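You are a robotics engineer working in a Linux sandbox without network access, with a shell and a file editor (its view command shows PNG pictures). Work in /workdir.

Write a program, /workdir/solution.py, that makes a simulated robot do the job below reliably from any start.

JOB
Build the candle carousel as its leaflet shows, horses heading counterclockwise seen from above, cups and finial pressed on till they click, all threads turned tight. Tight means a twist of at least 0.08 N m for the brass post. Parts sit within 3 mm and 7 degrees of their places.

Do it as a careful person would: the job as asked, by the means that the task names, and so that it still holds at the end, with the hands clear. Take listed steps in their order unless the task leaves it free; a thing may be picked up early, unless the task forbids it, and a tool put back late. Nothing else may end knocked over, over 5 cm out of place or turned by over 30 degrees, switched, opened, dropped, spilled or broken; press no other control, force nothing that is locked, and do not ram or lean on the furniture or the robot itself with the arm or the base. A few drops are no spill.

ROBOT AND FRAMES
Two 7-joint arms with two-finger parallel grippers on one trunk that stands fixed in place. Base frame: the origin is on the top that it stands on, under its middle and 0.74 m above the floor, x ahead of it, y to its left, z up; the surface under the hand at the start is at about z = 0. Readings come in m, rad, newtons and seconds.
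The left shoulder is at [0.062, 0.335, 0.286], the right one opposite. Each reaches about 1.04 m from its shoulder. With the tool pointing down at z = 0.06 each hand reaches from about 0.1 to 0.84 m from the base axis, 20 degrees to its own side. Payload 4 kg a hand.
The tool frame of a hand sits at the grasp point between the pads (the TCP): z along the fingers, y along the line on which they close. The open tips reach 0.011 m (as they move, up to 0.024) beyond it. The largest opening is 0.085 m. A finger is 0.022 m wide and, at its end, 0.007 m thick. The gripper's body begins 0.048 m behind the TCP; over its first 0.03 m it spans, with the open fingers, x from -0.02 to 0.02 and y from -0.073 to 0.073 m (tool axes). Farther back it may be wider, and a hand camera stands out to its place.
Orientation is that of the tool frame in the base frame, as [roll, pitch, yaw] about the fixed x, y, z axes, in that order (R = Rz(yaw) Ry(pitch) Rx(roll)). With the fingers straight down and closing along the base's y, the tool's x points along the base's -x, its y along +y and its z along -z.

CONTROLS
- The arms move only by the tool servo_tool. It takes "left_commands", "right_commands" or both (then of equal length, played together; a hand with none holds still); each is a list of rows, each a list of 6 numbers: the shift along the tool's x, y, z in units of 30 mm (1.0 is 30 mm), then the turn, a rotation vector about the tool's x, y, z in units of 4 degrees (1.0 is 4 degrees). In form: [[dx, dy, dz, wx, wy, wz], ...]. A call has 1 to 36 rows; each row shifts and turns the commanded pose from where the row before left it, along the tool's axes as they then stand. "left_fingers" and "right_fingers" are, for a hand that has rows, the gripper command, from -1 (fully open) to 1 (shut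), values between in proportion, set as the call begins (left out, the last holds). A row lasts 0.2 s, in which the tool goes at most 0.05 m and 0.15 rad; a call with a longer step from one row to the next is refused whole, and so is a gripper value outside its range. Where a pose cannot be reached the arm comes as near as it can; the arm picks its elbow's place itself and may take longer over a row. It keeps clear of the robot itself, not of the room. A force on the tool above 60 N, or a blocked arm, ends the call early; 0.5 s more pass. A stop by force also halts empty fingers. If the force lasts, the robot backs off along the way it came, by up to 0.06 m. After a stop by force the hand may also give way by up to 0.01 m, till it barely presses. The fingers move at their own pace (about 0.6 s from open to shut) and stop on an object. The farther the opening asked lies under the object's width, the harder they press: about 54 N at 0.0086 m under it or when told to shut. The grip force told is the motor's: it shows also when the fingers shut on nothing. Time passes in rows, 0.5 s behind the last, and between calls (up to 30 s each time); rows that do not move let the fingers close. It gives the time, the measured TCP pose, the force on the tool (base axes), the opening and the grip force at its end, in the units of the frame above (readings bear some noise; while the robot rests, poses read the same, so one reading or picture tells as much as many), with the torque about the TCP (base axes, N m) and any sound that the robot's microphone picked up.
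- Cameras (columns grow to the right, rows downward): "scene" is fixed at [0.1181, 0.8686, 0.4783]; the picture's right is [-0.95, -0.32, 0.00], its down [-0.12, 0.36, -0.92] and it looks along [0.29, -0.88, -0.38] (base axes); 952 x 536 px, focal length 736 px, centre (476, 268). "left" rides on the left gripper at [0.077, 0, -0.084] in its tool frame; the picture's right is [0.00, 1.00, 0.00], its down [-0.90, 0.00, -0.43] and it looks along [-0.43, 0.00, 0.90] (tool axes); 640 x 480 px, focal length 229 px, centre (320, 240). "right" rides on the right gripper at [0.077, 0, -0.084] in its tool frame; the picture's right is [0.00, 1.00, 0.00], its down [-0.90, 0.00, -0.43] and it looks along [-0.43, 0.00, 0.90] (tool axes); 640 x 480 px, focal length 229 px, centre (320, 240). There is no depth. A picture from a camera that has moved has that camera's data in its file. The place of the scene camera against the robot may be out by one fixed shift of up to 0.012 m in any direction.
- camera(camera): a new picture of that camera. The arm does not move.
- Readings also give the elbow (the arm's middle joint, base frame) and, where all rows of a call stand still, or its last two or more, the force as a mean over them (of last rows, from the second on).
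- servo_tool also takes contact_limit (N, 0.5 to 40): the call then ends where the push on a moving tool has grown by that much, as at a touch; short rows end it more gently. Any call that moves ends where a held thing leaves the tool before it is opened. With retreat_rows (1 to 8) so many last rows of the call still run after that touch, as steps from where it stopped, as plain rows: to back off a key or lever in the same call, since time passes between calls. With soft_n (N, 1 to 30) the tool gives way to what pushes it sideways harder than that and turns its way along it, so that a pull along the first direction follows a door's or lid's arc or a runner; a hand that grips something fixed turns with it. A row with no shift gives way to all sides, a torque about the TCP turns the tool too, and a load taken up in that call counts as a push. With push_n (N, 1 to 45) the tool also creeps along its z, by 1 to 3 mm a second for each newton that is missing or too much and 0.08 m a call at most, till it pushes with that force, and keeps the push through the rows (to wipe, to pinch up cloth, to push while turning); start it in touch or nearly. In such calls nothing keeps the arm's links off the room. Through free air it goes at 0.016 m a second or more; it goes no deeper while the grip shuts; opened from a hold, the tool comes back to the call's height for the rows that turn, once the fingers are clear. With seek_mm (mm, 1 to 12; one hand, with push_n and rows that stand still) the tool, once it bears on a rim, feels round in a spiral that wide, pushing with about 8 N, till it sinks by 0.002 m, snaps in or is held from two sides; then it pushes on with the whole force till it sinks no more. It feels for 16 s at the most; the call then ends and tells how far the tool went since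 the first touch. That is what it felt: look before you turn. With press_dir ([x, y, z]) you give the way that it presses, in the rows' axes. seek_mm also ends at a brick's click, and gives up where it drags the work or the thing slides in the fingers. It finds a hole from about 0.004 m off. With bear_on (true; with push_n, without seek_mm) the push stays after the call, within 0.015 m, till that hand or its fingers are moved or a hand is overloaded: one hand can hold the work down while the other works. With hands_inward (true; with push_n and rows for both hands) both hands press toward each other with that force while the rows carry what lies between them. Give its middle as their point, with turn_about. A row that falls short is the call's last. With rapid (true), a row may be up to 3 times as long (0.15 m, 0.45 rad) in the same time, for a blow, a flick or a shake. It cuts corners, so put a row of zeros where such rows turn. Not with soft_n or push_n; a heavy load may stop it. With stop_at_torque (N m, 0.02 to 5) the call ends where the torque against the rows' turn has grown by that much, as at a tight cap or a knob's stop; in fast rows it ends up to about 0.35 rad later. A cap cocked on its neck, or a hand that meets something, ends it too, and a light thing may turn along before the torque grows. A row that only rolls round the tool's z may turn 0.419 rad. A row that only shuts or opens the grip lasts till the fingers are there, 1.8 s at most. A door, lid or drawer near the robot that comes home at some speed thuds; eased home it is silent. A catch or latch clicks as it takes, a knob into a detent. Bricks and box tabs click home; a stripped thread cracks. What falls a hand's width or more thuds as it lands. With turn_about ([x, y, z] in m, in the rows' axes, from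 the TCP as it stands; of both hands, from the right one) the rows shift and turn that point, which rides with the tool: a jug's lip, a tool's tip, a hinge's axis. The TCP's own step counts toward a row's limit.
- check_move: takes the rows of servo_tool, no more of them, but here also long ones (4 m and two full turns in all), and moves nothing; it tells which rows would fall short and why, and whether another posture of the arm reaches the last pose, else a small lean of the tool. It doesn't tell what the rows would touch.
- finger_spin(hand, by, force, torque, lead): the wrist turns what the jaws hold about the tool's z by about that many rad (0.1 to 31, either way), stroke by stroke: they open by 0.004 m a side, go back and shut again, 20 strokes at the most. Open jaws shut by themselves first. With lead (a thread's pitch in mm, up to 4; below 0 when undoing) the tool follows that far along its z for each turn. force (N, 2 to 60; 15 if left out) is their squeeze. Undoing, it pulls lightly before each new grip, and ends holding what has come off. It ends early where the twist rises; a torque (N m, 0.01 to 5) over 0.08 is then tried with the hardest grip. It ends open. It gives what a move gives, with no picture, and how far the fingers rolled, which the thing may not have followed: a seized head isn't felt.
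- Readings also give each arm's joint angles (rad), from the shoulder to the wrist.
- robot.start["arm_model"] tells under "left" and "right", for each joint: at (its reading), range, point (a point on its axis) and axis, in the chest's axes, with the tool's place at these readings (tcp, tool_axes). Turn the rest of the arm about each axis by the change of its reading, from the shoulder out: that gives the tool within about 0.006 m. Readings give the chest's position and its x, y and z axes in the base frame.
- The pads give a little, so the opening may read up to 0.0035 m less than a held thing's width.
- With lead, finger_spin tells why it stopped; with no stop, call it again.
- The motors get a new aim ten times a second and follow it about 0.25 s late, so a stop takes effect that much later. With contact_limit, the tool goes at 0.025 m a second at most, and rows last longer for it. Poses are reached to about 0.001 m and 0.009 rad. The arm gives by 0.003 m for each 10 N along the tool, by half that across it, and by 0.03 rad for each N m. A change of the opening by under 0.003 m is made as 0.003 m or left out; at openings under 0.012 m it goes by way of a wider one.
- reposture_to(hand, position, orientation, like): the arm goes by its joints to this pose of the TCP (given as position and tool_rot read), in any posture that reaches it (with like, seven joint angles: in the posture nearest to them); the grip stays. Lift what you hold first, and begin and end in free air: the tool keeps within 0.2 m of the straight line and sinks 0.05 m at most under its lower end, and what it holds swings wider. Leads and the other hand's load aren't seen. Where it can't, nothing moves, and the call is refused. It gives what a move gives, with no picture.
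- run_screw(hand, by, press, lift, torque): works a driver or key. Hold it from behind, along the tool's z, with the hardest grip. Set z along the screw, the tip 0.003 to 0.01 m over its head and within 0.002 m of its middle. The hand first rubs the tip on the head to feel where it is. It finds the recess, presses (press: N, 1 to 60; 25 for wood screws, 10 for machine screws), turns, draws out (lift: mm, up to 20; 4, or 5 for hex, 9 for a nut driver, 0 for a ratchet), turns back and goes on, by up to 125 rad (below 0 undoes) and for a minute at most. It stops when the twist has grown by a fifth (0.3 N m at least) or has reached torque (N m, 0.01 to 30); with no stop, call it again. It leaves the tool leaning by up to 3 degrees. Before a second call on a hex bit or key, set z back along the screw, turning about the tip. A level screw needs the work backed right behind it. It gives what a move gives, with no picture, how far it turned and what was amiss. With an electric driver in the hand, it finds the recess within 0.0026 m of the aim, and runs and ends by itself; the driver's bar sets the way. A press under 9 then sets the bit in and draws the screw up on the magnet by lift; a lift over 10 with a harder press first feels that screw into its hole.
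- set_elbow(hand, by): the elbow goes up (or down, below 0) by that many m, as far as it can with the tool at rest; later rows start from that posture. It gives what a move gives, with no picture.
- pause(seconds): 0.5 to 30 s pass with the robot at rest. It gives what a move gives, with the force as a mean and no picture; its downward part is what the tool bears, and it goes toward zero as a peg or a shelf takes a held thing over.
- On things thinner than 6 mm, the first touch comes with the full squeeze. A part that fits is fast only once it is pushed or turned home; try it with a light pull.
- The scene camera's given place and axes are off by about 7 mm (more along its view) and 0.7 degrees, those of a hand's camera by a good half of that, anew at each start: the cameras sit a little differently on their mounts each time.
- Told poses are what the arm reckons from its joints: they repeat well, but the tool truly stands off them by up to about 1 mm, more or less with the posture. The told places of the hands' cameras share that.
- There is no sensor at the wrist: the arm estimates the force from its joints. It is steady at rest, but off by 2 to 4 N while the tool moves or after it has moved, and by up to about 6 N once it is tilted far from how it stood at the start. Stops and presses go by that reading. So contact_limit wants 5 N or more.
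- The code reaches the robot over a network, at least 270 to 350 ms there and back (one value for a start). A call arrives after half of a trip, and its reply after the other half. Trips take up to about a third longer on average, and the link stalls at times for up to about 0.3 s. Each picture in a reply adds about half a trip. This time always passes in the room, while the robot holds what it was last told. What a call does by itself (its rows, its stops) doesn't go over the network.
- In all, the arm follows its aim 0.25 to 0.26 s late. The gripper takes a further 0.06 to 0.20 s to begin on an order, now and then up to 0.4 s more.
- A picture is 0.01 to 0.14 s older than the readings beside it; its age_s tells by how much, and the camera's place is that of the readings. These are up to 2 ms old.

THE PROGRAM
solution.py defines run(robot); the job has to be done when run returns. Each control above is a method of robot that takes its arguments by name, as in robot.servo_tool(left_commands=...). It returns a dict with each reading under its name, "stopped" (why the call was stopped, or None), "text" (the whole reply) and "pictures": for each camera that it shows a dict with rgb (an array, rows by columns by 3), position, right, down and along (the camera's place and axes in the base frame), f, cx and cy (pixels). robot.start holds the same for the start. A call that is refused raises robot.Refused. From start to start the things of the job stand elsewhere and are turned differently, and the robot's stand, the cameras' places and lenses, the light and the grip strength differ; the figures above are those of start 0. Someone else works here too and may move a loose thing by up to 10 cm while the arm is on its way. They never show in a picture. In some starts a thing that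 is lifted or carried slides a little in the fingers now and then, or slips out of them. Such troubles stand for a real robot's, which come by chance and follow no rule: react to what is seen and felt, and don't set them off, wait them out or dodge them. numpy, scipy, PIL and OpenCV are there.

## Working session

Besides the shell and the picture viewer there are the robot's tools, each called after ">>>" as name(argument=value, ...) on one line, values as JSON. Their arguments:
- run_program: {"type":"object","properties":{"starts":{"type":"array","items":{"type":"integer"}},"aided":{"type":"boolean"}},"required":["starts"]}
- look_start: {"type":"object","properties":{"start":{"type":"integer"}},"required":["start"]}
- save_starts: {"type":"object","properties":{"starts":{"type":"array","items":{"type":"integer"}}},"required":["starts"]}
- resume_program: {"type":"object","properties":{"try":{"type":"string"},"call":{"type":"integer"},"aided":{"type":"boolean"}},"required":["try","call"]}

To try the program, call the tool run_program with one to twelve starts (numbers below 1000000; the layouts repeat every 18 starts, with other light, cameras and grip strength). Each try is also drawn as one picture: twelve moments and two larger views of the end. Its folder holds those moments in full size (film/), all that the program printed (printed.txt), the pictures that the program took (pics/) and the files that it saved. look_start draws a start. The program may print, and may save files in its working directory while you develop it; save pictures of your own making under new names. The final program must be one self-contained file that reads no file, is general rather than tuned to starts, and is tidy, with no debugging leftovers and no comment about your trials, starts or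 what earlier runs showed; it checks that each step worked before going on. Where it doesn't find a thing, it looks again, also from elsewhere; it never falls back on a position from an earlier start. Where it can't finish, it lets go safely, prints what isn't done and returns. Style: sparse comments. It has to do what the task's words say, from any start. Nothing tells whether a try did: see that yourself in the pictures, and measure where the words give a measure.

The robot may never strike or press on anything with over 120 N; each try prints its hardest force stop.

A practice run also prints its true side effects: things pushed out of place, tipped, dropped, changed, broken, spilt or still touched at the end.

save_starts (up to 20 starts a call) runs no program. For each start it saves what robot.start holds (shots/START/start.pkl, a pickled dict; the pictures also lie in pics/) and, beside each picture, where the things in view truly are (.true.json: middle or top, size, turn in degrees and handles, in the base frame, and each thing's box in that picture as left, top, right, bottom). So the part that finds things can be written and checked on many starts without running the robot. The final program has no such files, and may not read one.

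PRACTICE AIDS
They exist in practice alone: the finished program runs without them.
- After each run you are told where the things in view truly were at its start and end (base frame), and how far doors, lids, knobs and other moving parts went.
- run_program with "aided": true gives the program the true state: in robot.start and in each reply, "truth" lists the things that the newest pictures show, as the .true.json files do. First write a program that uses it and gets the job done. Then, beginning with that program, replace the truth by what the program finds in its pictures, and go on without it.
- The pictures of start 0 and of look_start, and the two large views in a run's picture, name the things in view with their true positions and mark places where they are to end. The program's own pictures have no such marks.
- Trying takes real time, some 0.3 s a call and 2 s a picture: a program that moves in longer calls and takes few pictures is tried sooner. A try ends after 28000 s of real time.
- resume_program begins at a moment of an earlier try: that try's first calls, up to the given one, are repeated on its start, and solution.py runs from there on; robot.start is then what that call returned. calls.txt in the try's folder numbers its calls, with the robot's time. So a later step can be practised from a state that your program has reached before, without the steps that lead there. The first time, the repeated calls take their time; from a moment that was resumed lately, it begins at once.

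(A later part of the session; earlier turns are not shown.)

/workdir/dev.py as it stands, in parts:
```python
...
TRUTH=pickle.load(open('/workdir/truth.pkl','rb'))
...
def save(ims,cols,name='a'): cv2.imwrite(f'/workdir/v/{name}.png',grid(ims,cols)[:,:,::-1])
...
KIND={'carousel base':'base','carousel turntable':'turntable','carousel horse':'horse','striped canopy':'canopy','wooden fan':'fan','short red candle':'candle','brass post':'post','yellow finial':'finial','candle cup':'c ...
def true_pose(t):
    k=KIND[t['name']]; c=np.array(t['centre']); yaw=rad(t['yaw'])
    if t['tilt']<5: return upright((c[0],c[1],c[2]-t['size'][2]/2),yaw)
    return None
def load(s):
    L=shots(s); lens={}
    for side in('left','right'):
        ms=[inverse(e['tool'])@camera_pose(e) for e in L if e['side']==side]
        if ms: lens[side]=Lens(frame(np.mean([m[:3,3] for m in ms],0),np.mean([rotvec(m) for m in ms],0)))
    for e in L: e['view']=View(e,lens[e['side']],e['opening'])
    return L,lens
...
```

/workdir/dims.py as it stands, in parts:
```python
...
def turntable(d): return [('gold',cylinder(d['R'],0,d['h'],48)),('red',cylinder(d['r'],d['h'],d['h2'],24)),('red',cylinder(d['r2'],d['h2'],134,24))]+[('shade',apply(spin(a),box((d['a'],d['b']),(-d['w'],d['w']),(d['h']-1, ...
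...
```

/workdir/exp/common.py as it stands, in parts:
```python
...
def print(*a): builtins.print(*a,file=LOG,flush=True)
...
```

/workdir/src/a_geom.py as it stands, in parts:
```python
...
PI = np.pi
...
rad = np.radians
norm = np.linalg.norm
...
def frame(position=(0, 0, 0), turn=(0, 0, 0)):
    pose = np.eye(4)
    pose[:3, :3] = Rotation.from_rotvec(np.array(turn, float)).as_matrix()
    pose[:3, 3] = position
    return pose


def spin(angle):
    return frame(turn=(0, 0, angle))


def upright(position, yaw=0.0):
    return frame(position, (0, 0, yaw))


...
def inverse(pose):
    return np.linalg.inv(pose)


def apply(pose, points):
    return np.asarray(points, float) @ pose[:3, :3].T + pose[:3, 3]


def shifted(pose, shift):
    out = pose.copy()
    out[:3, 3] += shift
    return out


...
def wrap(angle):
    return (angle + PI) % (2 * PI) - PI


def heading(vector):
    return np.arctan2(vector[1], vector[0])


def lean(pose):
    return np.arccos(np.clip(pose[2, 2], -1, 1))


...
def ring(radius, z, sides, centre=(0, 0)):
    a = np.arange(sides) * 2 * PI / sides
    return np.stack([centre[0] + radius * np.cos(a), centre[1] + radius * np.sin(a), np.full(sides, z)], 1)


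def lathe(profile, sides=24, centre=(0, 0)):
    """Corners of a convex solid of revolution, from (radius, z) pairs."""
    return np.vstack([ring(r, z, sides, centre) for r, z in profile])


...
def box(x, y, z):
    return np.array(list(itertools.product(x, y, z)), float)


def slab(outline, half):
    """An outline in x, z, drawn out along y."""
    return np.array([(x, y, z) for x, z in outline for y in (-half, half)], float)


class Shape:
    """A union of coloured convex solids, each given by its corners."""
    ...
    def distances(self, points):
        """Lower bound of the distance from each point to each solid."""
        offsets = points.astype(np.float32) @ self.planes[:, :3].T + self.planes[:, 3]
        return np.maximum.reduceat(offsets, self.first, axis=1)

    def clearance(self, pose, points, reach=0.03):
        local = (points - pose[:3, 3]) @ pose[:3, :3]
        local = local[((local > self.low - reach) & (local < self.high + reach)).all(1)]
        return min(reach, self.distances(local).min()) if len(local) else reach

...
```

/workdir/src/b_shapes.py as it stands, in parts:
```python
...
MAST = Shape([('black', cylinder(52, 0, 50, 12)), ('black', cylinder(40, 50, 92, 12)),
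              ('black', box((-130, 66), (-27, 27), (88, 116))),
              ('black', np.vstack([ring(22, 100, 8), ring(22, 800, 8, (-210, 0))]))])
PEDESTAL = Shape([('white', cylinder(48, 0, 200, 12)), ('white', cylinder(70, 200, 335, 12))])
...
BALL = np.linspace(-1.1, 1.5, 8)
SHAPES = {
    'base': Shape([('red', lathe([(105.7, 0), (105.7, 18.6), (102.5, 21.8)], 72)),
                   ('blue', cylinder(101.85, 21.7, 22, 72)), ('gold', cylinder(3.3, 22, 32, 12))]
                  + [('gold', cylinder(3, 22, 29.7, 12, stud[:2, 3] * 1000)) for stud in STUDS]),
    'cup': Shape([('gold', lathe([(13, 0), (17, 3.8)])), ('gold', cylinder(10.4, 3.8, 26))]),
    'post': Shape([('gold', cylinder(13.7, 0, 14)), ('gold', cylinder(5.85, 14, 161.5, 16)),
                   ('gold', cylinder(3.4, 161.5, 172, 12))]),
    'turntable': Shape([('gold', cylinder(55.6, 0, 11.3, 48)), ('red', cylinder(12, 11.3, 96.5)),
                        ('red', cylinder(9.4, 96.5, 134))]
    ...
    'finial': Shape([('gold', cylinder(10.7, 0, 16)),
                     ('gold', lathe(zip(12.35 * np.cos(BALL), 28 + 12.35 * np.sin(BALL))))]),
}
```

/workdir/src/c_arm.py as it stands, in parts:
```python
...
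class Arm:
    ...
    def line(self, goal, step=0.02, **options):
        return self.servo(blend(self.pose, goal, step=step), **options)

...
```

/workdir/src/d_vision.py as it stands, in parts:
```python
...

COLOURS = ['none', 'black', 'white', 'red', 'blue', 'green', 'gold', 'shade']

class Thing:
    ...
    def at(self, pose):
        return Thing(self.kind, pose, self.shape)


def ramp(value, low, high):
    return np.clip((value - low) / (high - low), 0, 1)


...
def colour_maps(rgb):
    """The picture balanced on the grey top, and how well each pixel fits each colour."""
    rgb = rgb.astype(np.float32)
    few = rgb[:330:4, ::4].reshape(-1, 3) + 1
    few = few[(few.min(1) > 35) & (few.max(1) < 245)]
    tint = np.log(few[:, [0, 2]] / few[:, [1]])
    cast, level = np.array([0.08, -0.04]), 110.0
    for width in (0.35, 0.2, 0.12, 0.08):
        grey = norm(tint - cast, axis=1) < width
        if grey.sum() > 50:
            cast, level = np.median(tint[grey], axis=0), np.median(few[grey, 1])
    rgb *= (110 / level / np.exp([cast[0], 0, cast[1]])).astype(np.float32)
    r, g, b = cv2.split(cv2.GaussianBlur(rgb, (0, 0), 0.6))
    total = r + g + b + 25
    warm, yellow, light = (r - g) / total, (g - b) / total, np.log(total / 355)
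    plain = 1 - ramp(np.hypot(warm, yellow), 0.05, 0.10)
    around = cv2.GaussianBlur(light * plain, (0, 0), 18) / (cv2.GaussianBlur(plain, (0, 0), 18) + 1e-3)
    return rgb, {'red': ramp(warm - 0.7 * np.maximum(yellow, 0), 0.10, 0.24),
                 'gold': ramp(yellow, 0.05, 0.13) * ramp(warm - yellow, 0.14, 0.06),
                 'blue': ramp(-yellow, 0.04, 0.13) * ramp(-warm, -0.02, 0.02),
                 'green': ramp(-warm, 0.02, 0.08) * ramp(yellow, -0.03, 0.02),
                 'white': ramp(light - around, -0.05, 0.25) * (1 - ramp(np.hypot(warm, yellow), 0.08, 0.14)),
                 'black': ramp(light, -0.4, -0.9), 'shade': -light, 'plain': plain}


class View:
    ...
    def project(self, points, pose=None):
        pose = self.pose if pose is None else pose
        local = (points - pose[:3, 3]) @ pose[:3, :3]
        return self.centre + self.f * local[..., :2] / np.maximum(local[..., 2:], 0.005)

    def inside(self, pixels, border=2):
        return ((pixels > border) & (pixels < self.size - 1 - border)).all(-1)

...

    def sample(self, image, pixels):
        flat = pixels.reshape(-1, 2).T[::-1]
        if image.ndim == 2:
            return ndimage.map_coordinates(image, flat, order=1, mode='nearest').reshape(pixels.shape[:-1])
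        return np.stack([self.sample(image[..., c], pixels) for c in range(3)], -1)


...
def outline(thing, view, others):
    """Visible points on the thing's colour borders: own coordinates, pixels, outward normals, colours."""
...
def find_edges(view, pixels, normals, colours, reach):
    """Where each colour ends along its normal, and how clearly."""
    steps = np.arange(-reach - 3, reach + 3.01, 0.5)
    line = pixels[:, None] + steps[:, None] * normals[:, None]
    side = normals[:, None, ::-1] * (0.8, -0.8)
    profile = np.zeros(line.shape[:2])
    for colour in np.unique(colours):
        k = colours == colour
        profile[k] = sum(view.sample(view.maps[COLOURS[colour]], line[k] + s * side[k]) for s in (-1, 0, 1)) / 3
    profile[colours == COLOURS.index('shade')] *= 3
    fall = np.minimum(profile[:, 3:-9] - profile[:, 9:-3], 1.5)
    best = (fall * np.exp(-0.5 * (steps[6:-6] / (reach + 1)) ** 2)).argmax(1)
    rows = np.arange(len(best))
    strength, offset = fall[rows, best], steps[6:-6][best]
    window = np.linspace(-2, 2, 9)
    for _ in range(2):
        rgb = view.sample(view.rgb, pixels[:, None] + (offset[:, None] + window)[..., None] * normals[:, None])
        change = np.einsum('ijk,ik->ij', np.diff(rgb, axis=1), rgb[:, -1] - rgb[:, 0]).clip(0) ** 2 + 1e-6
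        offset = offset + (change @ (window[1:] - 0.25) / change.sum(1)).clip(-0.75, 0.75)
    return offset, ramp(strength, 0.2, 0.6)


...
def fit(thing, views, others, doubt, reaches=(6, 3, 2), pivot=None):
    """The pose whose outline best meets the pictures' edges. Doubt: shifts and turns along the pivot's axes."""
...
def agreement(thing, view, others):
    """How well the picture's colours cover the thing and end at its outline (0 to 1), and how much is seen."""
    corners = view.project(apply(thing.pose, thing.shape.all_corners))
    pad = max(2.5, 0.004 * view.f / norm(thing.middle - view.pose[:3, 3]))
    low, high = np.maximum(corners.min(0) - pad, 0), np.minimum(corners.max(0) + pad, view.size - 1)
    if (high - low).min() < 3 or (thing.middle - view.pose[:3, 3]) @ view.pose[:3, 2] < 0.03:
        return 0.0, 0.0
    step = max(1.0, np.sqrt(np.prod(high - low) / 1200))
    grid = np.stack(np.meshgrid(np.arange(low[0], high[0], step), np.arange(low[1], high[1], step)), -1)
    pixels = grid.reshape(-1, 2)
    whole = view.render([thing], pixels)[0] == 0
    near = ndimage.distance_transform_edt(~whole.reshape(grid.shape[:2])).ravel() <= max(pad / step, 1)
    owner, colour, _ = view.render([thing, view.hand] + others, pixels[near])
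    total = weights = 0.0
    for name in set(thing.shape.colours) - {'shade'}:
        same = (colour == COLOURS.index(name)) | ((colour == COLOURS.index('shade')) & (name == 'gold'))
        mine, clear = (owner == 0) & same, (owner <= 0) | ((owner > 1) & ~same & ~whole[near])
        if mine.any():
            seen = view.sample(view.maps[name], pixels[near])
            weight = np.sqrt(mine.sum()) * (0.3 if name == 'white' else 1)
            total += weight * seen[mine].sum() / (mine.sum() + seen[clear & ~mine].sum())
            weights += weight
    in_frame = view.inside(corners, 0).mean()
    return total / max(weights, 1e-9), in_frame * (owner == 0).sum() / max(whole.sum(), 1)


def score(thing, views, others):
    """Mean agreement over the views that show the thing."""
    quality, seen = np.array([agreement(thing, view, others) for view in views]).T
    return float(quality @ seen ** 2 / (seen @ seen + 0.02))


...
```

View /workdir/v/a.png

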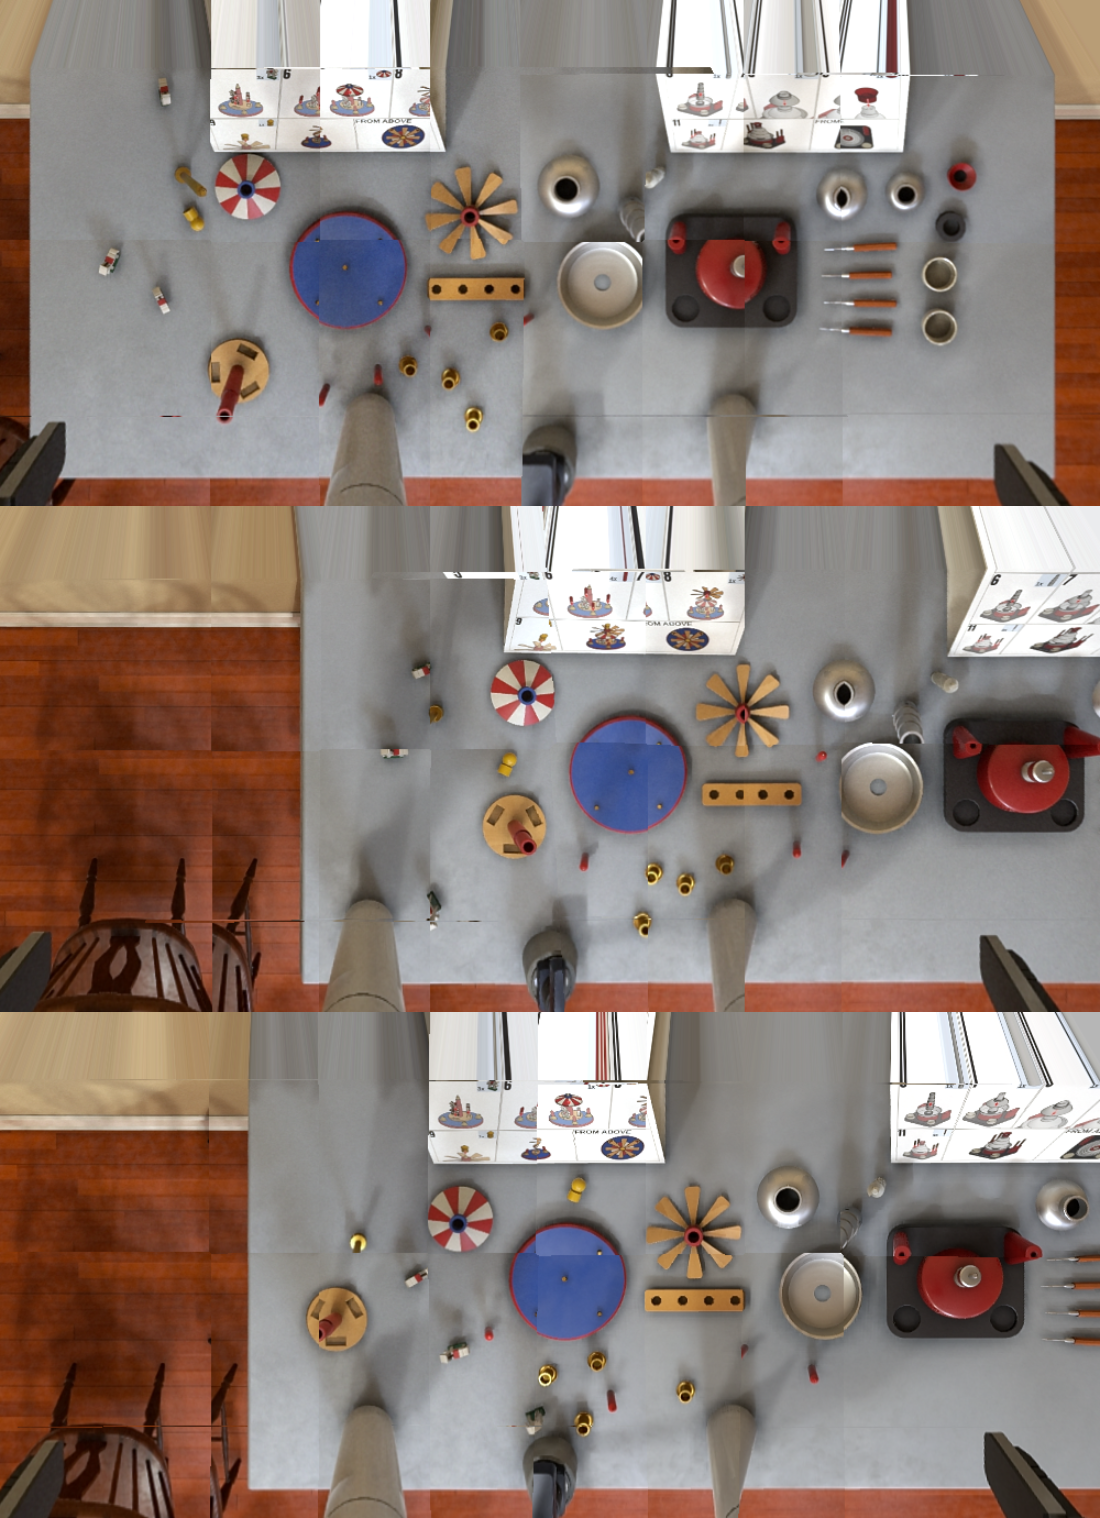

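```bash
cd /workdir && python3 - <<'E'
s=open('src/b_shapes.py').read()
s=s.replace("""                     ('gold', lathe(zip(12.35 * np.cos(BALL), 28 + 12.35 * np.sin(BALL))))]),
}""","""                     ('gold', lathe(zip(12.35 * np.cos(BALL), 28 + 12.35 * np.sin(BALL))))]),
    'block': Shape([('gold', box((-90, 90), (-19, 19), (0, 16)))]),
    'leaflet': Shape([('paper', slab([(0, 0), (3, 0), (143, 264), (140, 265)], 210))]),
}
COUNTS = {'base': 1, 'turntable': 1, 'canopy': 1, 'fan': 1, 'post': 1, 'finial': 1, 'cup': 4, 'candle': 4, 'horse': 3}
FOLDS = {'base': 4, 'turntable': 3, 'canopy': 6, 'fan': 8, 'horse': 1, 'block': 2, 'leaflet': 1}
FALLEN = {'cup': [(0, 106.5), (0, 180)], 'candle': [(0, 90)], 'post': [(0, 93.2)], 'turntable': [(0, 110.8)],
          'finial': [(0, 88)], 'horse': [(91, 0), (-91, 0)], 'canopy': [(0, 142), (0, 180)], 'fan': [(0, 176)]}


def resting(kind, tip=(0, 0)):
    \"\"\"The part tipped by so many degrees about x and y, on the table with its middle over the origin.\"\"\"
    pose = frame(turn=rad([*tip, 0]))
    middle = apply(pose, SHAPES[kind].middle) * any(tip)
    return shifted(pose, (-middle[0], -middle[1], -apply(pose, SHAPES[kind].all_corners)[:, 2].min()))""")
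open('src/b_shapes.py','w').write(s)
s=open('src/d_vision.py').read()
s=s.replace("'gold', 'shade']","'gold', 'shade', 'paper']")
s=s.replace("""                 'black': ramp(light, -0.4, -0.9), 'shade': -light, 'plain': plain}""","""                 'paper': ramp(light, 0.25, 0.5) * (1 - ramp(np.hypot(warm, yellow), 0.10, 0.16)),
                 'shade': -light, 'plain': plain}""")
s=s.replace("""    def sample(self, image, pixels):""","""    def cover(self, things, margin=1):
        \"\"\"Mask of the pixels that the things take up.\"\"\"
        mask, eye = np.zeros(self.rgb.shape[:2], np.uint8), self.pose
        for thing in things:
            for corners in thing.shape.corners:
                points = apply(thing.pose, corners)
                points = points[(points - eye[:3, 3]) @ eye[:3, 2] > 0.02]
                if len(points) > 2 and thing.shape.radius < 0.5 * 1e3:
                    cv2.fillConvexPoly(mask, cv2.convexHull(self.project(points).round().astype(np.int32)), 1)
        return cv2.dilate(mask, np.ones((2 * margin + 1,) * 2, np.uint8)) > 0

    def sample(self, image, pixels):""").replace(" and thing.shape.radius < 0.5 * 1e3","")
s=s.replace("""    fall = np.minimum(profile[:, 3:-9] - profile[:, 9:-3], 1.5)
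""","""    fall = np.minimum(profile[:, 3:-9] - profile[:, 9:-3], 1.5)
    k = colours == COLOURS.index('white')
    if k.any():
        rgb = np.log(view.sample(view.rgb, line[k]) + 20)
        fall[k] = np.minimum(norm(rgb[:, 4:-8] - rgb[:, 8:-4], axis=2) * 2, 0.5)
""")
open('src/d_vision.py','w').write(s)
open('src/e_find.py','w').write('''

# ---------------------------------------------------------------- finding things

CELL = 0.004
LEVELS = np.array([0.001, 0.006, 0.012, 0.02, 0.028, 0.038, 0.05, 0.065, 0.085, 0.11, 0.135, 0.16])
TRACED = ['red', 'gold', 'blue', 'green', 'paper']
TABLE = (np.array([-0.06, -0.9]), np.array([0.8, 1.0]))


class Grid:
    """Level sheets of cells over a part of the table, for laying the pictures over one another."""

    def __init__(self, low, high):
        self.low = np.array(low)
        self.count = np.ceil((np.array(high) - low) / CELL).astype(int)
        self.xy = self.low + CELL * np.moveaxis(np.indices(self.count), 0, -1)

    def gather(self, view, image, z):
        """The picture as it falls on the sheet at height z."""
        to_camera = inverse(view.pose)[:3] @ [[0, CELL, self.low[0]], [CELL, 0, self.low[1]], [0, 0, z], [0, 0, 1]]
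        lens = np.array([[view.f, 0, view.centre[0]], [0, view.f, view.centre[1]], [0, 0, 1]])
        sheet = cv2.warpPerspective(image, lens @ to_camera, tuple(self.count[::-1]),
                                    flags=cv2.INTER_LINEAR | cv2.WARP_INVERSE_MAP)
        rows, columns = np.ogrid[:self.count[0], :self.count[1]]
        sheet[to_camera[2, 0] * columns + to_camera[2, 1] * rows + to_camera[2, 2] < 0.03] = 0
        return sheet

    def colours(self, views, known):
        """For each colour and level, the share of the views that show it there, known things left out."""
        total = np.zeros((len(LEVELS), *self.count, len(TRACED) + 1), np.float32)
        for view in views:
            free = ~view.cover(known + [view.hand], 2)
            image = np.dstack([view.maps[c] * free for c in TRACED] + [free]).astype(np.float32)
            span = ((self.xy - view.pose[:2, 3]) ** 2).sum(-1) + view.pose[2, 3] ** 2
            weight = ((0.15 / span) ** 2).clip(0, 2).astype(np.float32)[..., None]
            for level, z in enumerate(LEVELS):
                total[level] += weight * np.dstack([self.gather(view, image[..., k:k + 3], z) for k in (0, 3)])
        return np.moveaxis(total[..., :-1] / (total[..., -1:] + 0.1), -1, 0).copy()


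def template(kind, rest, made={}):
    """Points where the part's colours should show, and points beside them where they should not."""
    key = (kind, rest.tobytes())
    if key not in made:
        shape, rows = SHAPES[kind], []
        skin = shape.skin(max(0.004, shape.radius / 12))
        colours = np.array(shape.colours)[shape.distances(skin).argmin(1)]
        points = apply(rest, skin)
        for colour in sorted(set(colours) & set(TRACED)):
            inner = points[(colours == colour) & (points[:, 2] < LEVELS[-1]) & (points[:, 2] > 0.002)]
            outer = (inner[:, None] + ring(0.012, 0, 6)).reshape(-1, 3)
            outer = outer[shape.distances(apply(inverse(rest), outer)).min(1) > 0.007]
            for group, weight in ((inner, 1), (outer, -0.7)):
                group = np.random.default_rng(0).permutation(group)[:24]
                rows += [(*p, TRACED.index(colour), weight / len(group)) for p in group]
        made[key] = np.array(rows)
        made[key][:, 4] /= made[key][:, 4].clip(0).sum()
    return made[key]


def proposals(kind, rests, grid, colours, number):
    """The poses at which the part's template best meets the colours."""
    pad = int(SHAPES[kind].radius * 2 / CELL) + 5
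    best, choice, poses = np.full(grid.count, -1.0), np.zeros(grid.count, int), []
    for rest in rests:
        folds = FOLDS.get(kind, 0) if lean(rest) < 0.1 else 1
        steps = 1 if not folds else 12 if kind != 'fan' else 4
        for yaw in np.arange(steps) * 2 * PI / max(folds, 1) / steps:
            rows, total = template(kind, rest), np.zeros(grid.count + 2 * pad, np.float32)
            for (x, y, z), (colour, weight) in zip(apply(spin(yaw), rows[:, :3]), rows[:, 3:]):
                i, j = pad - round(x / CELL), pad - round(y / CELL)
                sheet = colours[int(colour), np.abs(LEVELS - z).argmin()]
                total[i:i + grid.count[0], j:j + grid.count[1]] += np.float32(weight) * sheet
            total = total[pad:-pad, pad:-pad]
            choice[total > best] = len(poses)
            best = np.maximum(best, total)
            poses.append(spin(yaw) @ rest)
    peaks = np.argwhere((best == ndimage.maximum_filter(best, 7)) & (best > 0.12))
    peaks = peaks[np.argsort(-best[tuple(peaks.T)])[:number]]
    return [Thing(kind, shifted(poses[choice[i, j]], (*grid.xy[i, j], 0))) for i, j in peaks]


def best_views(thing, views, others, number=4):
    def worth(view):
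        return agreement(thing, view, others)[1] ** 2 / norm(thing.middle - view.pose[:3, 3])

    shown = [v for v in views if v.inside(v.project(thing.middle), -thing.shape.radius * 400)]
    shown = sorted(shown, key=lambda view: norm(thing.middle - view.pose[:3, 3]))[:2 * number + 2]
    return sorted(shown, key=worth, reverse=True)[:number]


def settle(thing, views, others, shift=0.006, turn=0.2, reaches=(5, 3, 2)):
    """The thing moved on its level to where it fits the pictures best."""
    turns = thing.kind in FOLDS or lean(thing.pose) > 0.1
    return thing.at(fit(thing, views, others, [shift, shift, 0, 0, 0, turn * turns], reaches, frame(thing.middle)))


def overlap(a, b):
    near = norm(a.middle - b.middle) < a.shape.radius + b.shape.radius
    return near and a.shape.clearance(a.pose, apply(b.pose, b.shape.skin(0.005))) < -0.002


def detect(wanted, views, known, area=TABLE, fallen=('finial',), least=0.5):
    """Looks in the pictures for so many things of each kind that are not among the known ones."""
    grid, found, ranked = Grid(*area), [], []
    colours = grid.colours(views, known)
    for kind, number in wanted.items():
        rests = [resting(kind, tip) for tip in [(0, 0)] + FALLEN.get(kind, []) * (kind in fallen)]
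        groups = [rests] if kind == 'horse' else [[rest] for rest in rests]
        for guess in [p for group in groups for p in proposals(kind, group, grid, colours, number + 3)]:
            shown = best_views(guess, views, known)
            guesses = [guess]
            if shown and (kind == 'horse' or lean(guess.pose) > 0.1):
                guesses.append(guess.at(upright(guess.middle, PI) @ frame(-guess.middle) @ guess.pose))
            for guess in guesses * bool(shown):
                thing = settle(guess, shown, known)
                ranked.append((score(thing, shown, known) / (0.75 if kind == 'horse' else 1), thing))
    for quality, thing in sorted(ranked, key=lambda pair: -pair[0]):
        spare = wanted[thing.kind] - sum(t.kind == thing.kind for t in found)
        if quality > least and spare and not any(overlap(other, thing) for other in known + found):
            thing.quality = quality
            found.append(thing)
    return found
''')
E
cat >> dev.py <<'E'
def calibrated(s):
    cal={**pickle.load(open('/workdir/cal0.pkl','rb')),**pickle.load(open('/workdir/cal1.pkl','rb'))}
    L,lens=load(s)
    for k in lens: lens[k].offset=cal[s,k][0]
    return L,lens
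FIXED=[Thing('mast',np.eye(4),MAST)]+[Thing('ped',frame((0.06,y,0)),PEDESTAL) for y in(0.33,-0.33)]
def report(s,found):
    out=[]; used=set()
    for t in found:
        c=[(norm(np.array(u['centre'][:2])-t.middle[:2]),i,u) for i,u in enumerate(TRUTH[s]) if KIND.get(u['name'])==t.kind]
        d,i,u=min(c,key=lambda v:v[0]) if c else (9,-1,None)
        if d<0.01:
            used.add(i); e=''
            if t.kind in('horse','turntable','base'): f=FOLDS[t.kind]; e='/%.0f'%(np.degrees(wrap((heading(t.pose[:3,0])-rad(u['yaw']))*f))/f)
            out.append(f"{t.kind[:3]} {d*1000:.1f}{e} q{getattr(t,'quality',0):.2f}")
        else: out.append(f"?{t.kind} {np.round(t.pose[:2,3],3)} {np.degrees(heading(t.pose[:3,0])):.0f} q{getattr(t,'quality',0):.2f}")
    print(s,' | '.join(out),'MISSING',[(u['name'],u['centre']) for i,u in enumerate(TRUTH[s]) if i not in used and u['name'] in KIND],flush=True)
E
cat > t5.py <<'E'
from dev import *
for s in map(int,sys.argv[1:]):
    L,lens=calibrated(s); V=[e['view'] for e in L if e['tag']=='survey']
    t0=time.time(); found=[]
    for wanted in ({'leaflet':2},{k:1 for k in('base','turntable','canopy','fan','block')},{k:COUNTS[k] for k in('post','finial','cup','candle','horse')}):
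        found+=detect(wanted,V,FIXED+found,least=0.35)
    print('t %.1f'%(time.time()-t0),end=' '); report(s,found)
    pickle.dump([(t.kind,t.pose) for t in found],open(f'/tmp/found{s}.pkl','wb'))
E
export OMP_NUM_THREADS=1 OPENBLAS_NUM_THREADS=1; python3 t5.py 0 4
```

```text
t 10.1 0 ?leaflet [0.699 0.072] -180 q0.59 | ?leaflet [0.7   0.013] 180 q0.56 | ?block [ 0.297 -0.265] 90 q0.87 | tur 1.1/0 q0.85 | bas 0.5/-0 q0.84 | fan 0.4 q0.76 | can 0.7 q0.72 | pos 0.0 q0.88 | fin 0.3 q0.87 | cup 0.8 q0.85 | ?cup [ 0.235 -0.383] 0 q0.85 | cup 1.6 q0.85 | cup 1.0 q0.84 | can 0.8 q0.66 | ?candle [ 0.381 -0.766] 0 q0.63 | ?candle [ 0.367 -0.853] 0 q0.60 | ?candle [ 0.394 -0.737] 0 q0.59 MISSING [('carousel horse', [0.115, 0.107, 0.029]), ('carousel horse', [0.259, 0.245, 0.029]), ('carousel horse', [0.174, 0.248, 0.029]), ('short red candle', [0.478, 0.018, 0.027]), ('short red candle', [0.196, -0.068, 0.027]), ('short red candle', [0.159, -0.06, 0.027])]
t 9.2 4 ?leaflet [ 0.544 -0.43 ] 0 q0.66 | ?leaflet [ 0.689 -0.49 ] -180 q0.54 | ?block [0.296 0.135] 90 q0.86 | bas 0.5/0 q0.82 | tur 0.3/-24 q0.77 | fan 0.3 q0.74 | can 0.4 q0.71 | fin 0.8 q0.87 | pos 1.0 q0.86 | cup 1.6 q0.84 | cup 0.9 q0.83 | cup 1.2 q0.82 | cup 0.7 q0.81 | ?candle [ 0.492 -0.732] 0 q0.66 | ?candle [ 0.363 -0.238] 0 q0.61 | ?candle [ 0.369 -0.285] 0 q0.61 | ?candle [ 0.363 -0.419] 0 q0.59 MISSING [('carousel horse', [0.344, 0.795, 0.029]), ('carousel horse', [0.645, 0.704, 0.029]), ('carousel horse', [0.279, 0.709, 0.029]), ('short red candle', [0.152, 0.314, 0.027]), ('short red candle', [0.222, 0.223, 0.027]), ('short red candle', [0.246, 0.036, 0.027]), ('short red candle', [0.117, 0.407, 0.027])]
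```

```bash
cd /workdir && cat > t6.py <<'E'
from dev import *
ims=[]
for s,name in ((0,'candle'),(4,'candle'),(0,'horse'),(4,'horse')):
    L,lens=calibrated(s); V=[e['view'] for e in L if e['tag']=='survey']
    t=[Thing(KIND[t['name']],true_pose(t)) for t in TRUTH[s] if KIND.get(t['name'])==name]
    for q in t[1:3]:
      for v in best_views(q,V,FIXED,2):
        c=np.round(v.project(q.middle)).astype(int); sl=np.s_[max(c[1]-28,0):c[1]+28,max(c[0]-28,0):c[0]+28]
        m=np.dstack([v.maps['red'][sl],v.maps['green'][sl],v.maps['white'][sl]])*255
        ims+=[cv2.resize(np.clip(i,0,255).astype(np.uint8),(210,210),interpolation=cv2.INTER_NEAREST) for i in (v.rgb[sl]*1.3,m)]
        print(s,name,np.round(agreement(q,v,FIXED),2),end='; ')
save(ims,8)
E
python3 t6.py
```

```text
0 candle [0.61 1.  ]; 0 candle [0.68 1.  ]; 0 candle [0.56 1.  ]; 0 candle [0.62 1.  ]; 4 candle [0.61 1.  ]; 4 candle [0.6 1. ]; 4 candle [0.57 1.  ]; 4 candle [0.59 1.  ]; 0 horse [0.4 1. ]; 0 horse [0.39 1.  ]; 0 horse [0.45 1.  ]; 0 horse [0.5 1. ]; 4 horse [0.43 1.  ]; 4 horse [0.56 1.  ]; 4 horse [0.45 1.  ]; 4 horse [0.43 1.  ]; 
```

View /workdir/v/a.png

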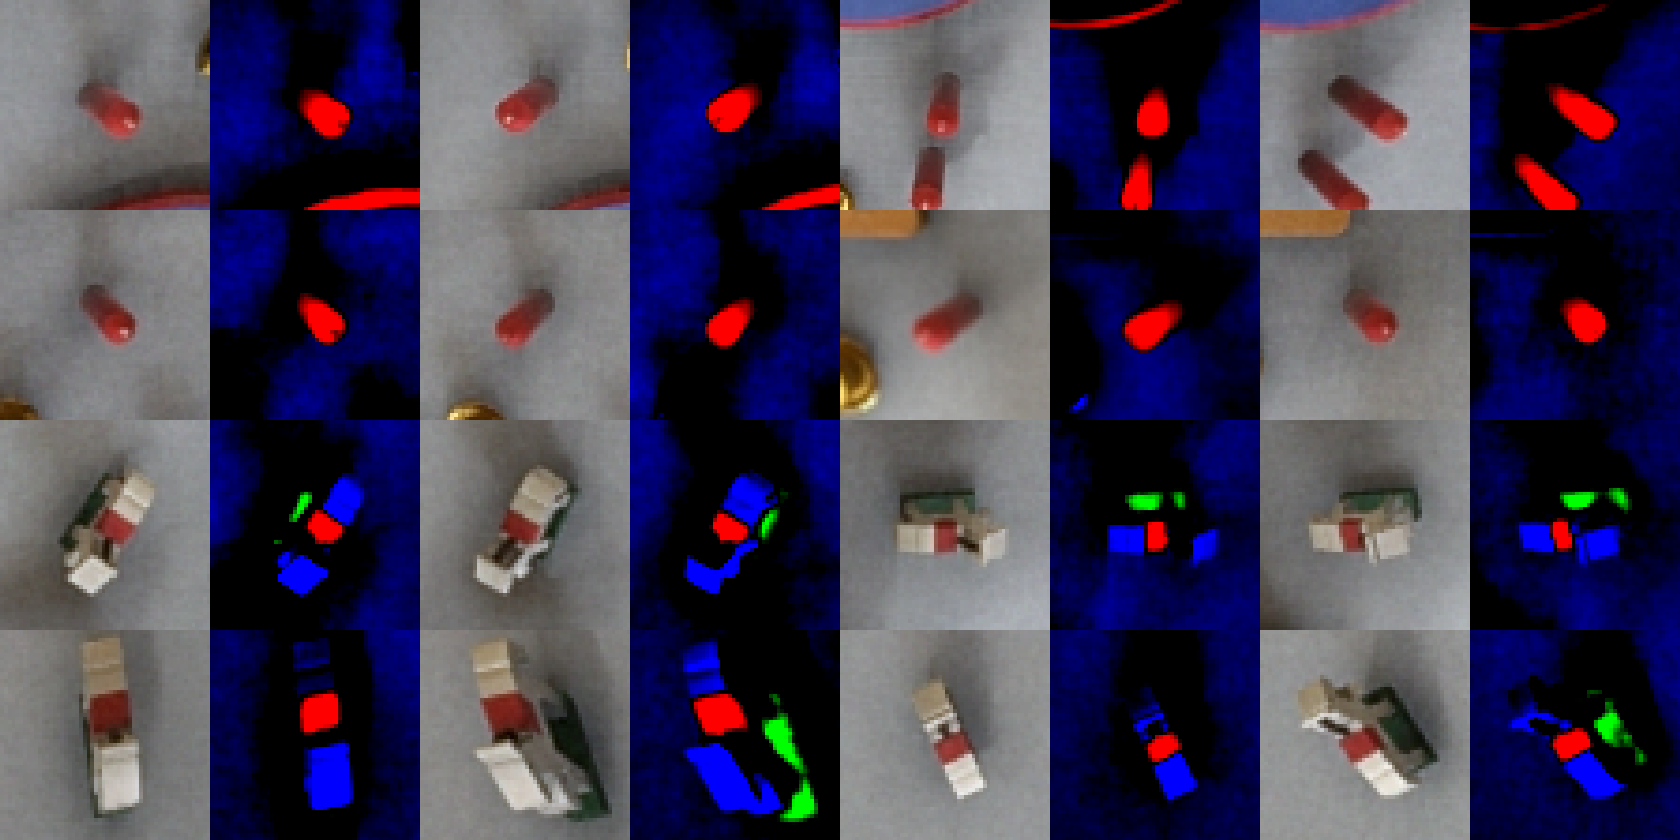

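```bash
cd /workdir && python3 - <<'E'
s=open('src/d_vision.py').read()
s=s.replace("ramp(warm - 0.7 * np.maximum(yellow, 0), 0.10, 0.24)","ramp(warm - 0.7 * np.maximum(yellow, 0), 0.05, 0.16)")
s=s.replace("'green': ramp(-warm, 0.02, 0.08) * ramp(yellow, -0.03, 0.02),","'green': ramp(-warm + 0.06 * ramp(light, -0.3, -0.8), 0.015, 0.06) * ramp(yellow, -0.03, 0.01),")
s=s.replace("""            weight = np.sqrt(mine.sum()) * (0.3 if name == 'white' else 1)
            total += weight * seen[mine].sum() / (mine.sum() + seen[clear & ~mine].sum())
""","""            weight = np.sqrt(mine.sum()) * (0.3 if name == 'white' else 1)
            beside = clear & ~mine
            total += weight * (seen[mine].mean() - seen[beside].sum() / max(min(beside.sum(), 2 * mine.sum()), 1))
""")
s=s.replace("""    for name in set(thing.shape.colours) - {'shade'}:
        same = (colour == COLOURS.index(name)) | ((colour == COLOURS.index('shade')) & (name == 'gold'))""","""    for name in set(thing.shape.colours) - {'shade'}:
        same = (colour == COLOURS.index(name)) | ((colour == COLOURS.index('shade')) & (name == 'gold'))""")
s=s.replace("pad = max(2.5, 0.004","pad = max(3.5, 0.005")
open('src/d_vision.py','w').write(s)
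s=open('src/e_find.py').read()
s=s.replace('''def overlap(a, b):''','''def turned(thing, angle):
    return thing.at(upright(thing.middle, angle) @ frame(-thing.middle) @ thing.pose)


def pocket_contrast(turntable, views, others):
    total = 0.0
    for view in views:
        _, pixels, normals, colours = outline(turntable, view, others)
        k = colours == COLOURS.index('shade')
        total += (view.sample(view.maps['shade'], pixels[k] - 1.5 * normals[k])
                  - view.sample(view.maps['shade'], pixels[k] + 1.5 * normals[k])).sum()
    return total


def face_pockets(turntable, views, others):
    """The turntable turned to where its pockets show."""
    turns = [turntable.at(turntable.pose @ spin(a)) for a in rad(np.arange(-60, 60, 5))]
    return max(turns, key=lambda thing: pocket_contrast(thing, views, others))


def overlap(a, b):''')
s=s.replace('''            guesses = [guess]
            if shown and (kind == 'horse' or lean(guess.pose) > 0.1):
                guesses.append(guess.at(upright(guess.middle, PI) @ frame(-guess.middle) @ guess.pose))
            for guess in guesses * bool(shown):
                thing = settle(guess, shown, known)
                ranked.append((score(thing, shown, known) / (0.75 if kind == 'horse' else 1), thing))
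''','''            if not shown:
                continue
            turns = 12 if kind == 'horse' else 2 if lean(guess.pose) > 0.1 else 1
            guesses = [turned(guess, 2 * PI * k / turns) for k in range(turns)]
            for guess in sorted(guesses, key=lambda thing: -score(thing, shown[:3], known))[:3]:
                thing = settle(guess, shown, known)
                if kind == 'turntable':
                    thing = settle(face_pockets(thing, shown[:2], known), shown, known)
                ranked.append((score(thing, shown, known) / (0.75 if kind == 'horse' else 1), thing))
''')
s=s.replace('''        steps = 1 if not folds else 12 if kind != 'fan' else 4
''','''        steps = 1 if not folds or kind == 'leaflet' else 12 if folds < 3 else 4
''')
open('src/e_find.py','w').write(s)
E
export OMP_NUM_THREADS=1 OPENBLAS_NUM_THREADS=1; python3 t5.py 0 1 2 > /tmp/a & python3 t5.py 4 5 6 > /tmp/b; wait; cat /tmp/a /tmp/b
```

```text
t 13.6 0 ?leaflet [ 0.545 -0.83 ] -0 q0.66 | ?leaflet [ 0.544 -0.112] 3 q0.40 | bas 0.5/-0 q0.88 | tur 1.1/0 q0.86 | ?block [ 0.297 -0.265] 90 q0.81 | can 0.7 q0.76 | fan 0.4 q0.74 | pos 0.0 q0.85 | cup 0.8 q0.84 | cup 1.6 q0.82 | cup 1.0 q0.82 | ?cup [ 0.235 -0.383] 0 q0.82 | fin 0.3 q0.81 | hor 1.6/1 q0.79 | hor 1.7/-2 q0.77 | can 0.5 q0.77 | hor 1.5/-0 q0.77 MISSING [('carousel horse', [0.115, 0.107, 0.029]), ('carousel horse', [0.174, 0.248, 0.029]), ('short red candle', [0.262, 0.138, 0.027]), ('short red candle', [0.196, -0.068, 0.027]), ('short red candle', [0.159, -0.06, 0.027])]
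t 12.6 1 ?leaflet [ 0.544 -0.63 ] -0 q0.67 | ?leaflet [ 0.544 -0.629] -0 q0.67 | bas 0.4/-0 q0.86 | tur 1.2/0 q0.85 | ?block [ 0.295 -0.064] 90 q0.79 | can 0.4 q0.77 | fan 0.4 q0.72 | cup 0.5 q0.83 | cup 0.5 q0.83 | fin 0.6 q0.83 | cup 0.7 q0.82 | pos 0.7 q0.82 | cup 0.7 q0.78 | hor 1.0/-1 q0.69 | hor 1.0/-0 q0.69 | hor 1.0/-0 q0.69 MISSING [('carousel horse', [0.225, 0.528, 0.029]), ('carousel horse', [0.085, 0.25, 0.029]), ('short red candle', [0.177, -0.124, 0.027]), ('short red candle', [0.181, 0.002, 0.027]), ('short red candle', [0.212, -0.079, 0.027]), ('short red candle', [0.105, 0.072, 0.027])]
t 12.4 2 ?leaflet [0.548 0.119] 1 q0.56 | ?leaflet [ 0.543 -0.789] 2 q0.47 | tur 1.3/-0 q0.86 | bas 0.8/-0 q0.84 | can 0.7 q0.77 | ?block [ 0.297 -0.165] 90 q0.72 | fan 1.1 q0.71 | pos 1.3 q0.83 | cup 1.0 q0.82 | cup 1.6 q0.80 | cup 0.3 q0.79 | cup 0.3 q0.77 | fin 1.3 q0.77 | hor 1.2/-0 q0.73 | hor 1.3/0 q0.73 | hor 1.7/-3 q0.70 MISSING [('carousel horse', [0.185, 0.218, 0.029]), ('carousel horse', [0.116, 0.247, 0.029]), ('short red candle', [0.19, 0.003, 0.027]), ('short red candle', [0.167, 0.107, 0.027]), ('short red candle', [0.204, -0.285, 0.027]), ('short red candle', [0.194, -0.065, 0.027])]
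t 12.4 4 ?leaflet [ 0.544 -0.43 ] 0 q0.65 | bas 0.5/0 q0.85 | tur 0.4/-0 q0.79 | ?block [0.296 0.135] 90 q0.78 | can 0.4 q0.76 | fan 0.3 q0.70 | pos 1.0 q0.84 | cup 1.6 q0.83 | cup 0.9 q0.81 | cup 0.7 q0.80 | cup 1.2 q0.79 | fin 0.8 q0.78 | hor 1.5/-0 q0.76 | hor 1.5/-0 q0.76 | hor 0.7/-0 q0.66 MISSING [('carousel horse', [0.279, 0.709, 0.029]), ('short red candle', [0.152, 0.314, 0.027]), ('short red candle', [0.222, 0.223, 0.027]), ('short red candle', [0.246, 0.036, 0.027]), ('short red candle', [0.117, 0.407, 0.027])]
t 13.2 5 ?leaflet [ 0.553 -0.125] -1 q0.59 | ?leaflet [ 0.554 -0.069] -1 q0.43 | bas 1.2/-0 q0.84 | tur 1.4/0 q0.82 | ?block [ 0.298 -0.365] 90 q0.77 | can 0.1 q0.77 | fan 1.6 q0.71 | fin 0.4 q0.81 | pos 1.5 q0.80 | cup 2.2 q0.80 | can 2.2 q0.78 | cup 0.5 q0.78 | cup 0.2 q0.74 | cup 0.5 q0.74 | hor 4.0/177 q0.70 | hor 1.4/2 q0.63 | hor 1.3/3 q0.62 MISSING [('carousel horse', [0.525, 0.234, 0.029]), ('short red candle', [0.187, -0.536, 0.027]), ('short red candle', [0.204, -0.447, 0.027]), ('short red candle', [0.183, -0.063, 0.027])]
t 12.4 6 ?leaflet [ 0.545 -0.631] -0 q0.69 | ?leaflet [ 0.545 -0.631] -0 q0.69 | bas 0.8/0 q0.87 | tur 0.9/0 q0.82 | ?block [ 0.296 -0.066] 90 q0.77 | can 0.7 q0.76 | fan 0.5 q0.70 | pos 0.6 q0.85 | cup 0.7 q0.83 | cup 0.7 q0.83 | hor 1.7/-1 q0.80 | hor 1.7/-1 q0.80 | cup 1.4 q0.79 | fin 0.4 q0.78 | cup 0.7 q0.77 | can 1.3 q0.77 | hor 1.5/1 q0.61 MISSING [('carousel horse', [0.34, 0.454, 0.029]), ('short red candle', [0.199, 0.087, 0.027]), ('short red candle', [0.223, -0.077, 0.027]), ('short red candle', [0.023, -0.163, 0.027])]
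```

```bash
cd /workdir && python3 - <<'E'
s=open('src/e_find.py').read()
s=s.replace('''    near = norm(a.middle - b.middle) < a.shape.radius + b.shape.radius
    return near and a.shape.clearance(a.pose, apply(b.pose, b.shape.skin(0.005))) < -0.002''','''    if norm(a.middle - b.middle) > a.shape.radius + b.shape.radius:
        return False
    skin = b.shape.skin(max(0.004, b.shape.radius / 12))
    depths = a.shape.distances(apply(inverse(a.pose) @ b.pose, skin)).min(1)
    return depths.min() < -0.003 or (depths < 0.001).mean() > 0.15''')
s=s.replace('''        colours = np.array(shape.colours)[shape.distances(skin).argmin(1)]
        points = apply(rest, skin)
''','''        solids = shape.distances(skin).argmin(1)
        inward = np.array([corners.mean(0) for corners in shape.corners])[solids] - skin
        points = apply(rest, skin + np.clip(inward, -0.003, 0.003) * (1, 1, 0))
        colours = np.array(shape.colours)[solids]
''')
open('src/e_find.py','w').write(s)
E
cat > t7.py <<'E'
from dev import *
s=int(sys.argv[1]); kind=sys.argv[2]
L,lens=calibrated(s); V=[e['view'] for e in L if e['tag']=='survey']
known=FIXED+[Thing(k,p) for k,p in pickle.load(open(f'/tmp/found{s}.pkl','rb')) if k in('base','turntable','canopy','fan','block')]
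g=Grid(*TABLE); C=g.colours(V,known)
print([t['centre'][:2] for t in TRUTH[s] if KIND.get(t['name'])==kind])
for p in proposals(kind,[resting(kind)],g,C,14):
    sh=best_views(p,V,known); q=settle(p,sh,known); print(np.round(p.pose[:2,3],3),'%.2f %.2f'%(score(p,sh,known),score(q,sh,known)),np.round(q.pose[:2,3],3))
im=lambda l:np.dstack([C[0,l],C[3,l],C[4,l]])[::-1,::-1]*255
save([cv2.resize(im(l),None,fx=2,fy=2).astype(np.uint8) for l in (1,5)],1)
E
python3 t7.py 0 candle
```

```text
[[0.262, 0.138], [0.478, 0.018], [0.196, -0.068], [0.159, -0.06]]
[0.26 0.14] 0.70 0.76 [0.262 0.139]
[0.476 0.02 ] 0.60 0.77 [0.478 0.018]
[ 0.16 -0.06] 0.73 0.75 [ 0.159 -0.06 ]
[ 0.196 -0.068] 0.72 0.73 [ 0.196 -0.067]
[ 0.564 -0.808] 0.23 0.20 [ 0.568 -0.813]
[0.592 0.988] 0.19 0.21 [0.594 0.978]
[-0.056  0.296] 0.14 0.20 [-0.052  0.294]
[-0.056  0.056] 0.13 0.15 [-0.055  0.053]
[-0.056  0.48 ] 0.13 0.15 [-0.055  0.485]
[-0.056  0.084] 0.11 0.14 [-0.054  0.09 ]
[-0.056  0.2  ] 0.12 0.13 [-0.055  0.202]
[0.592 0.632] 0.21 0.23 [0.592 0.627]
[-0.056  0.168] 0.12 0.13 [-0.055  0.167]
[-0.056  0.456] 0.12 0.13 [-0.054  0.461]
```

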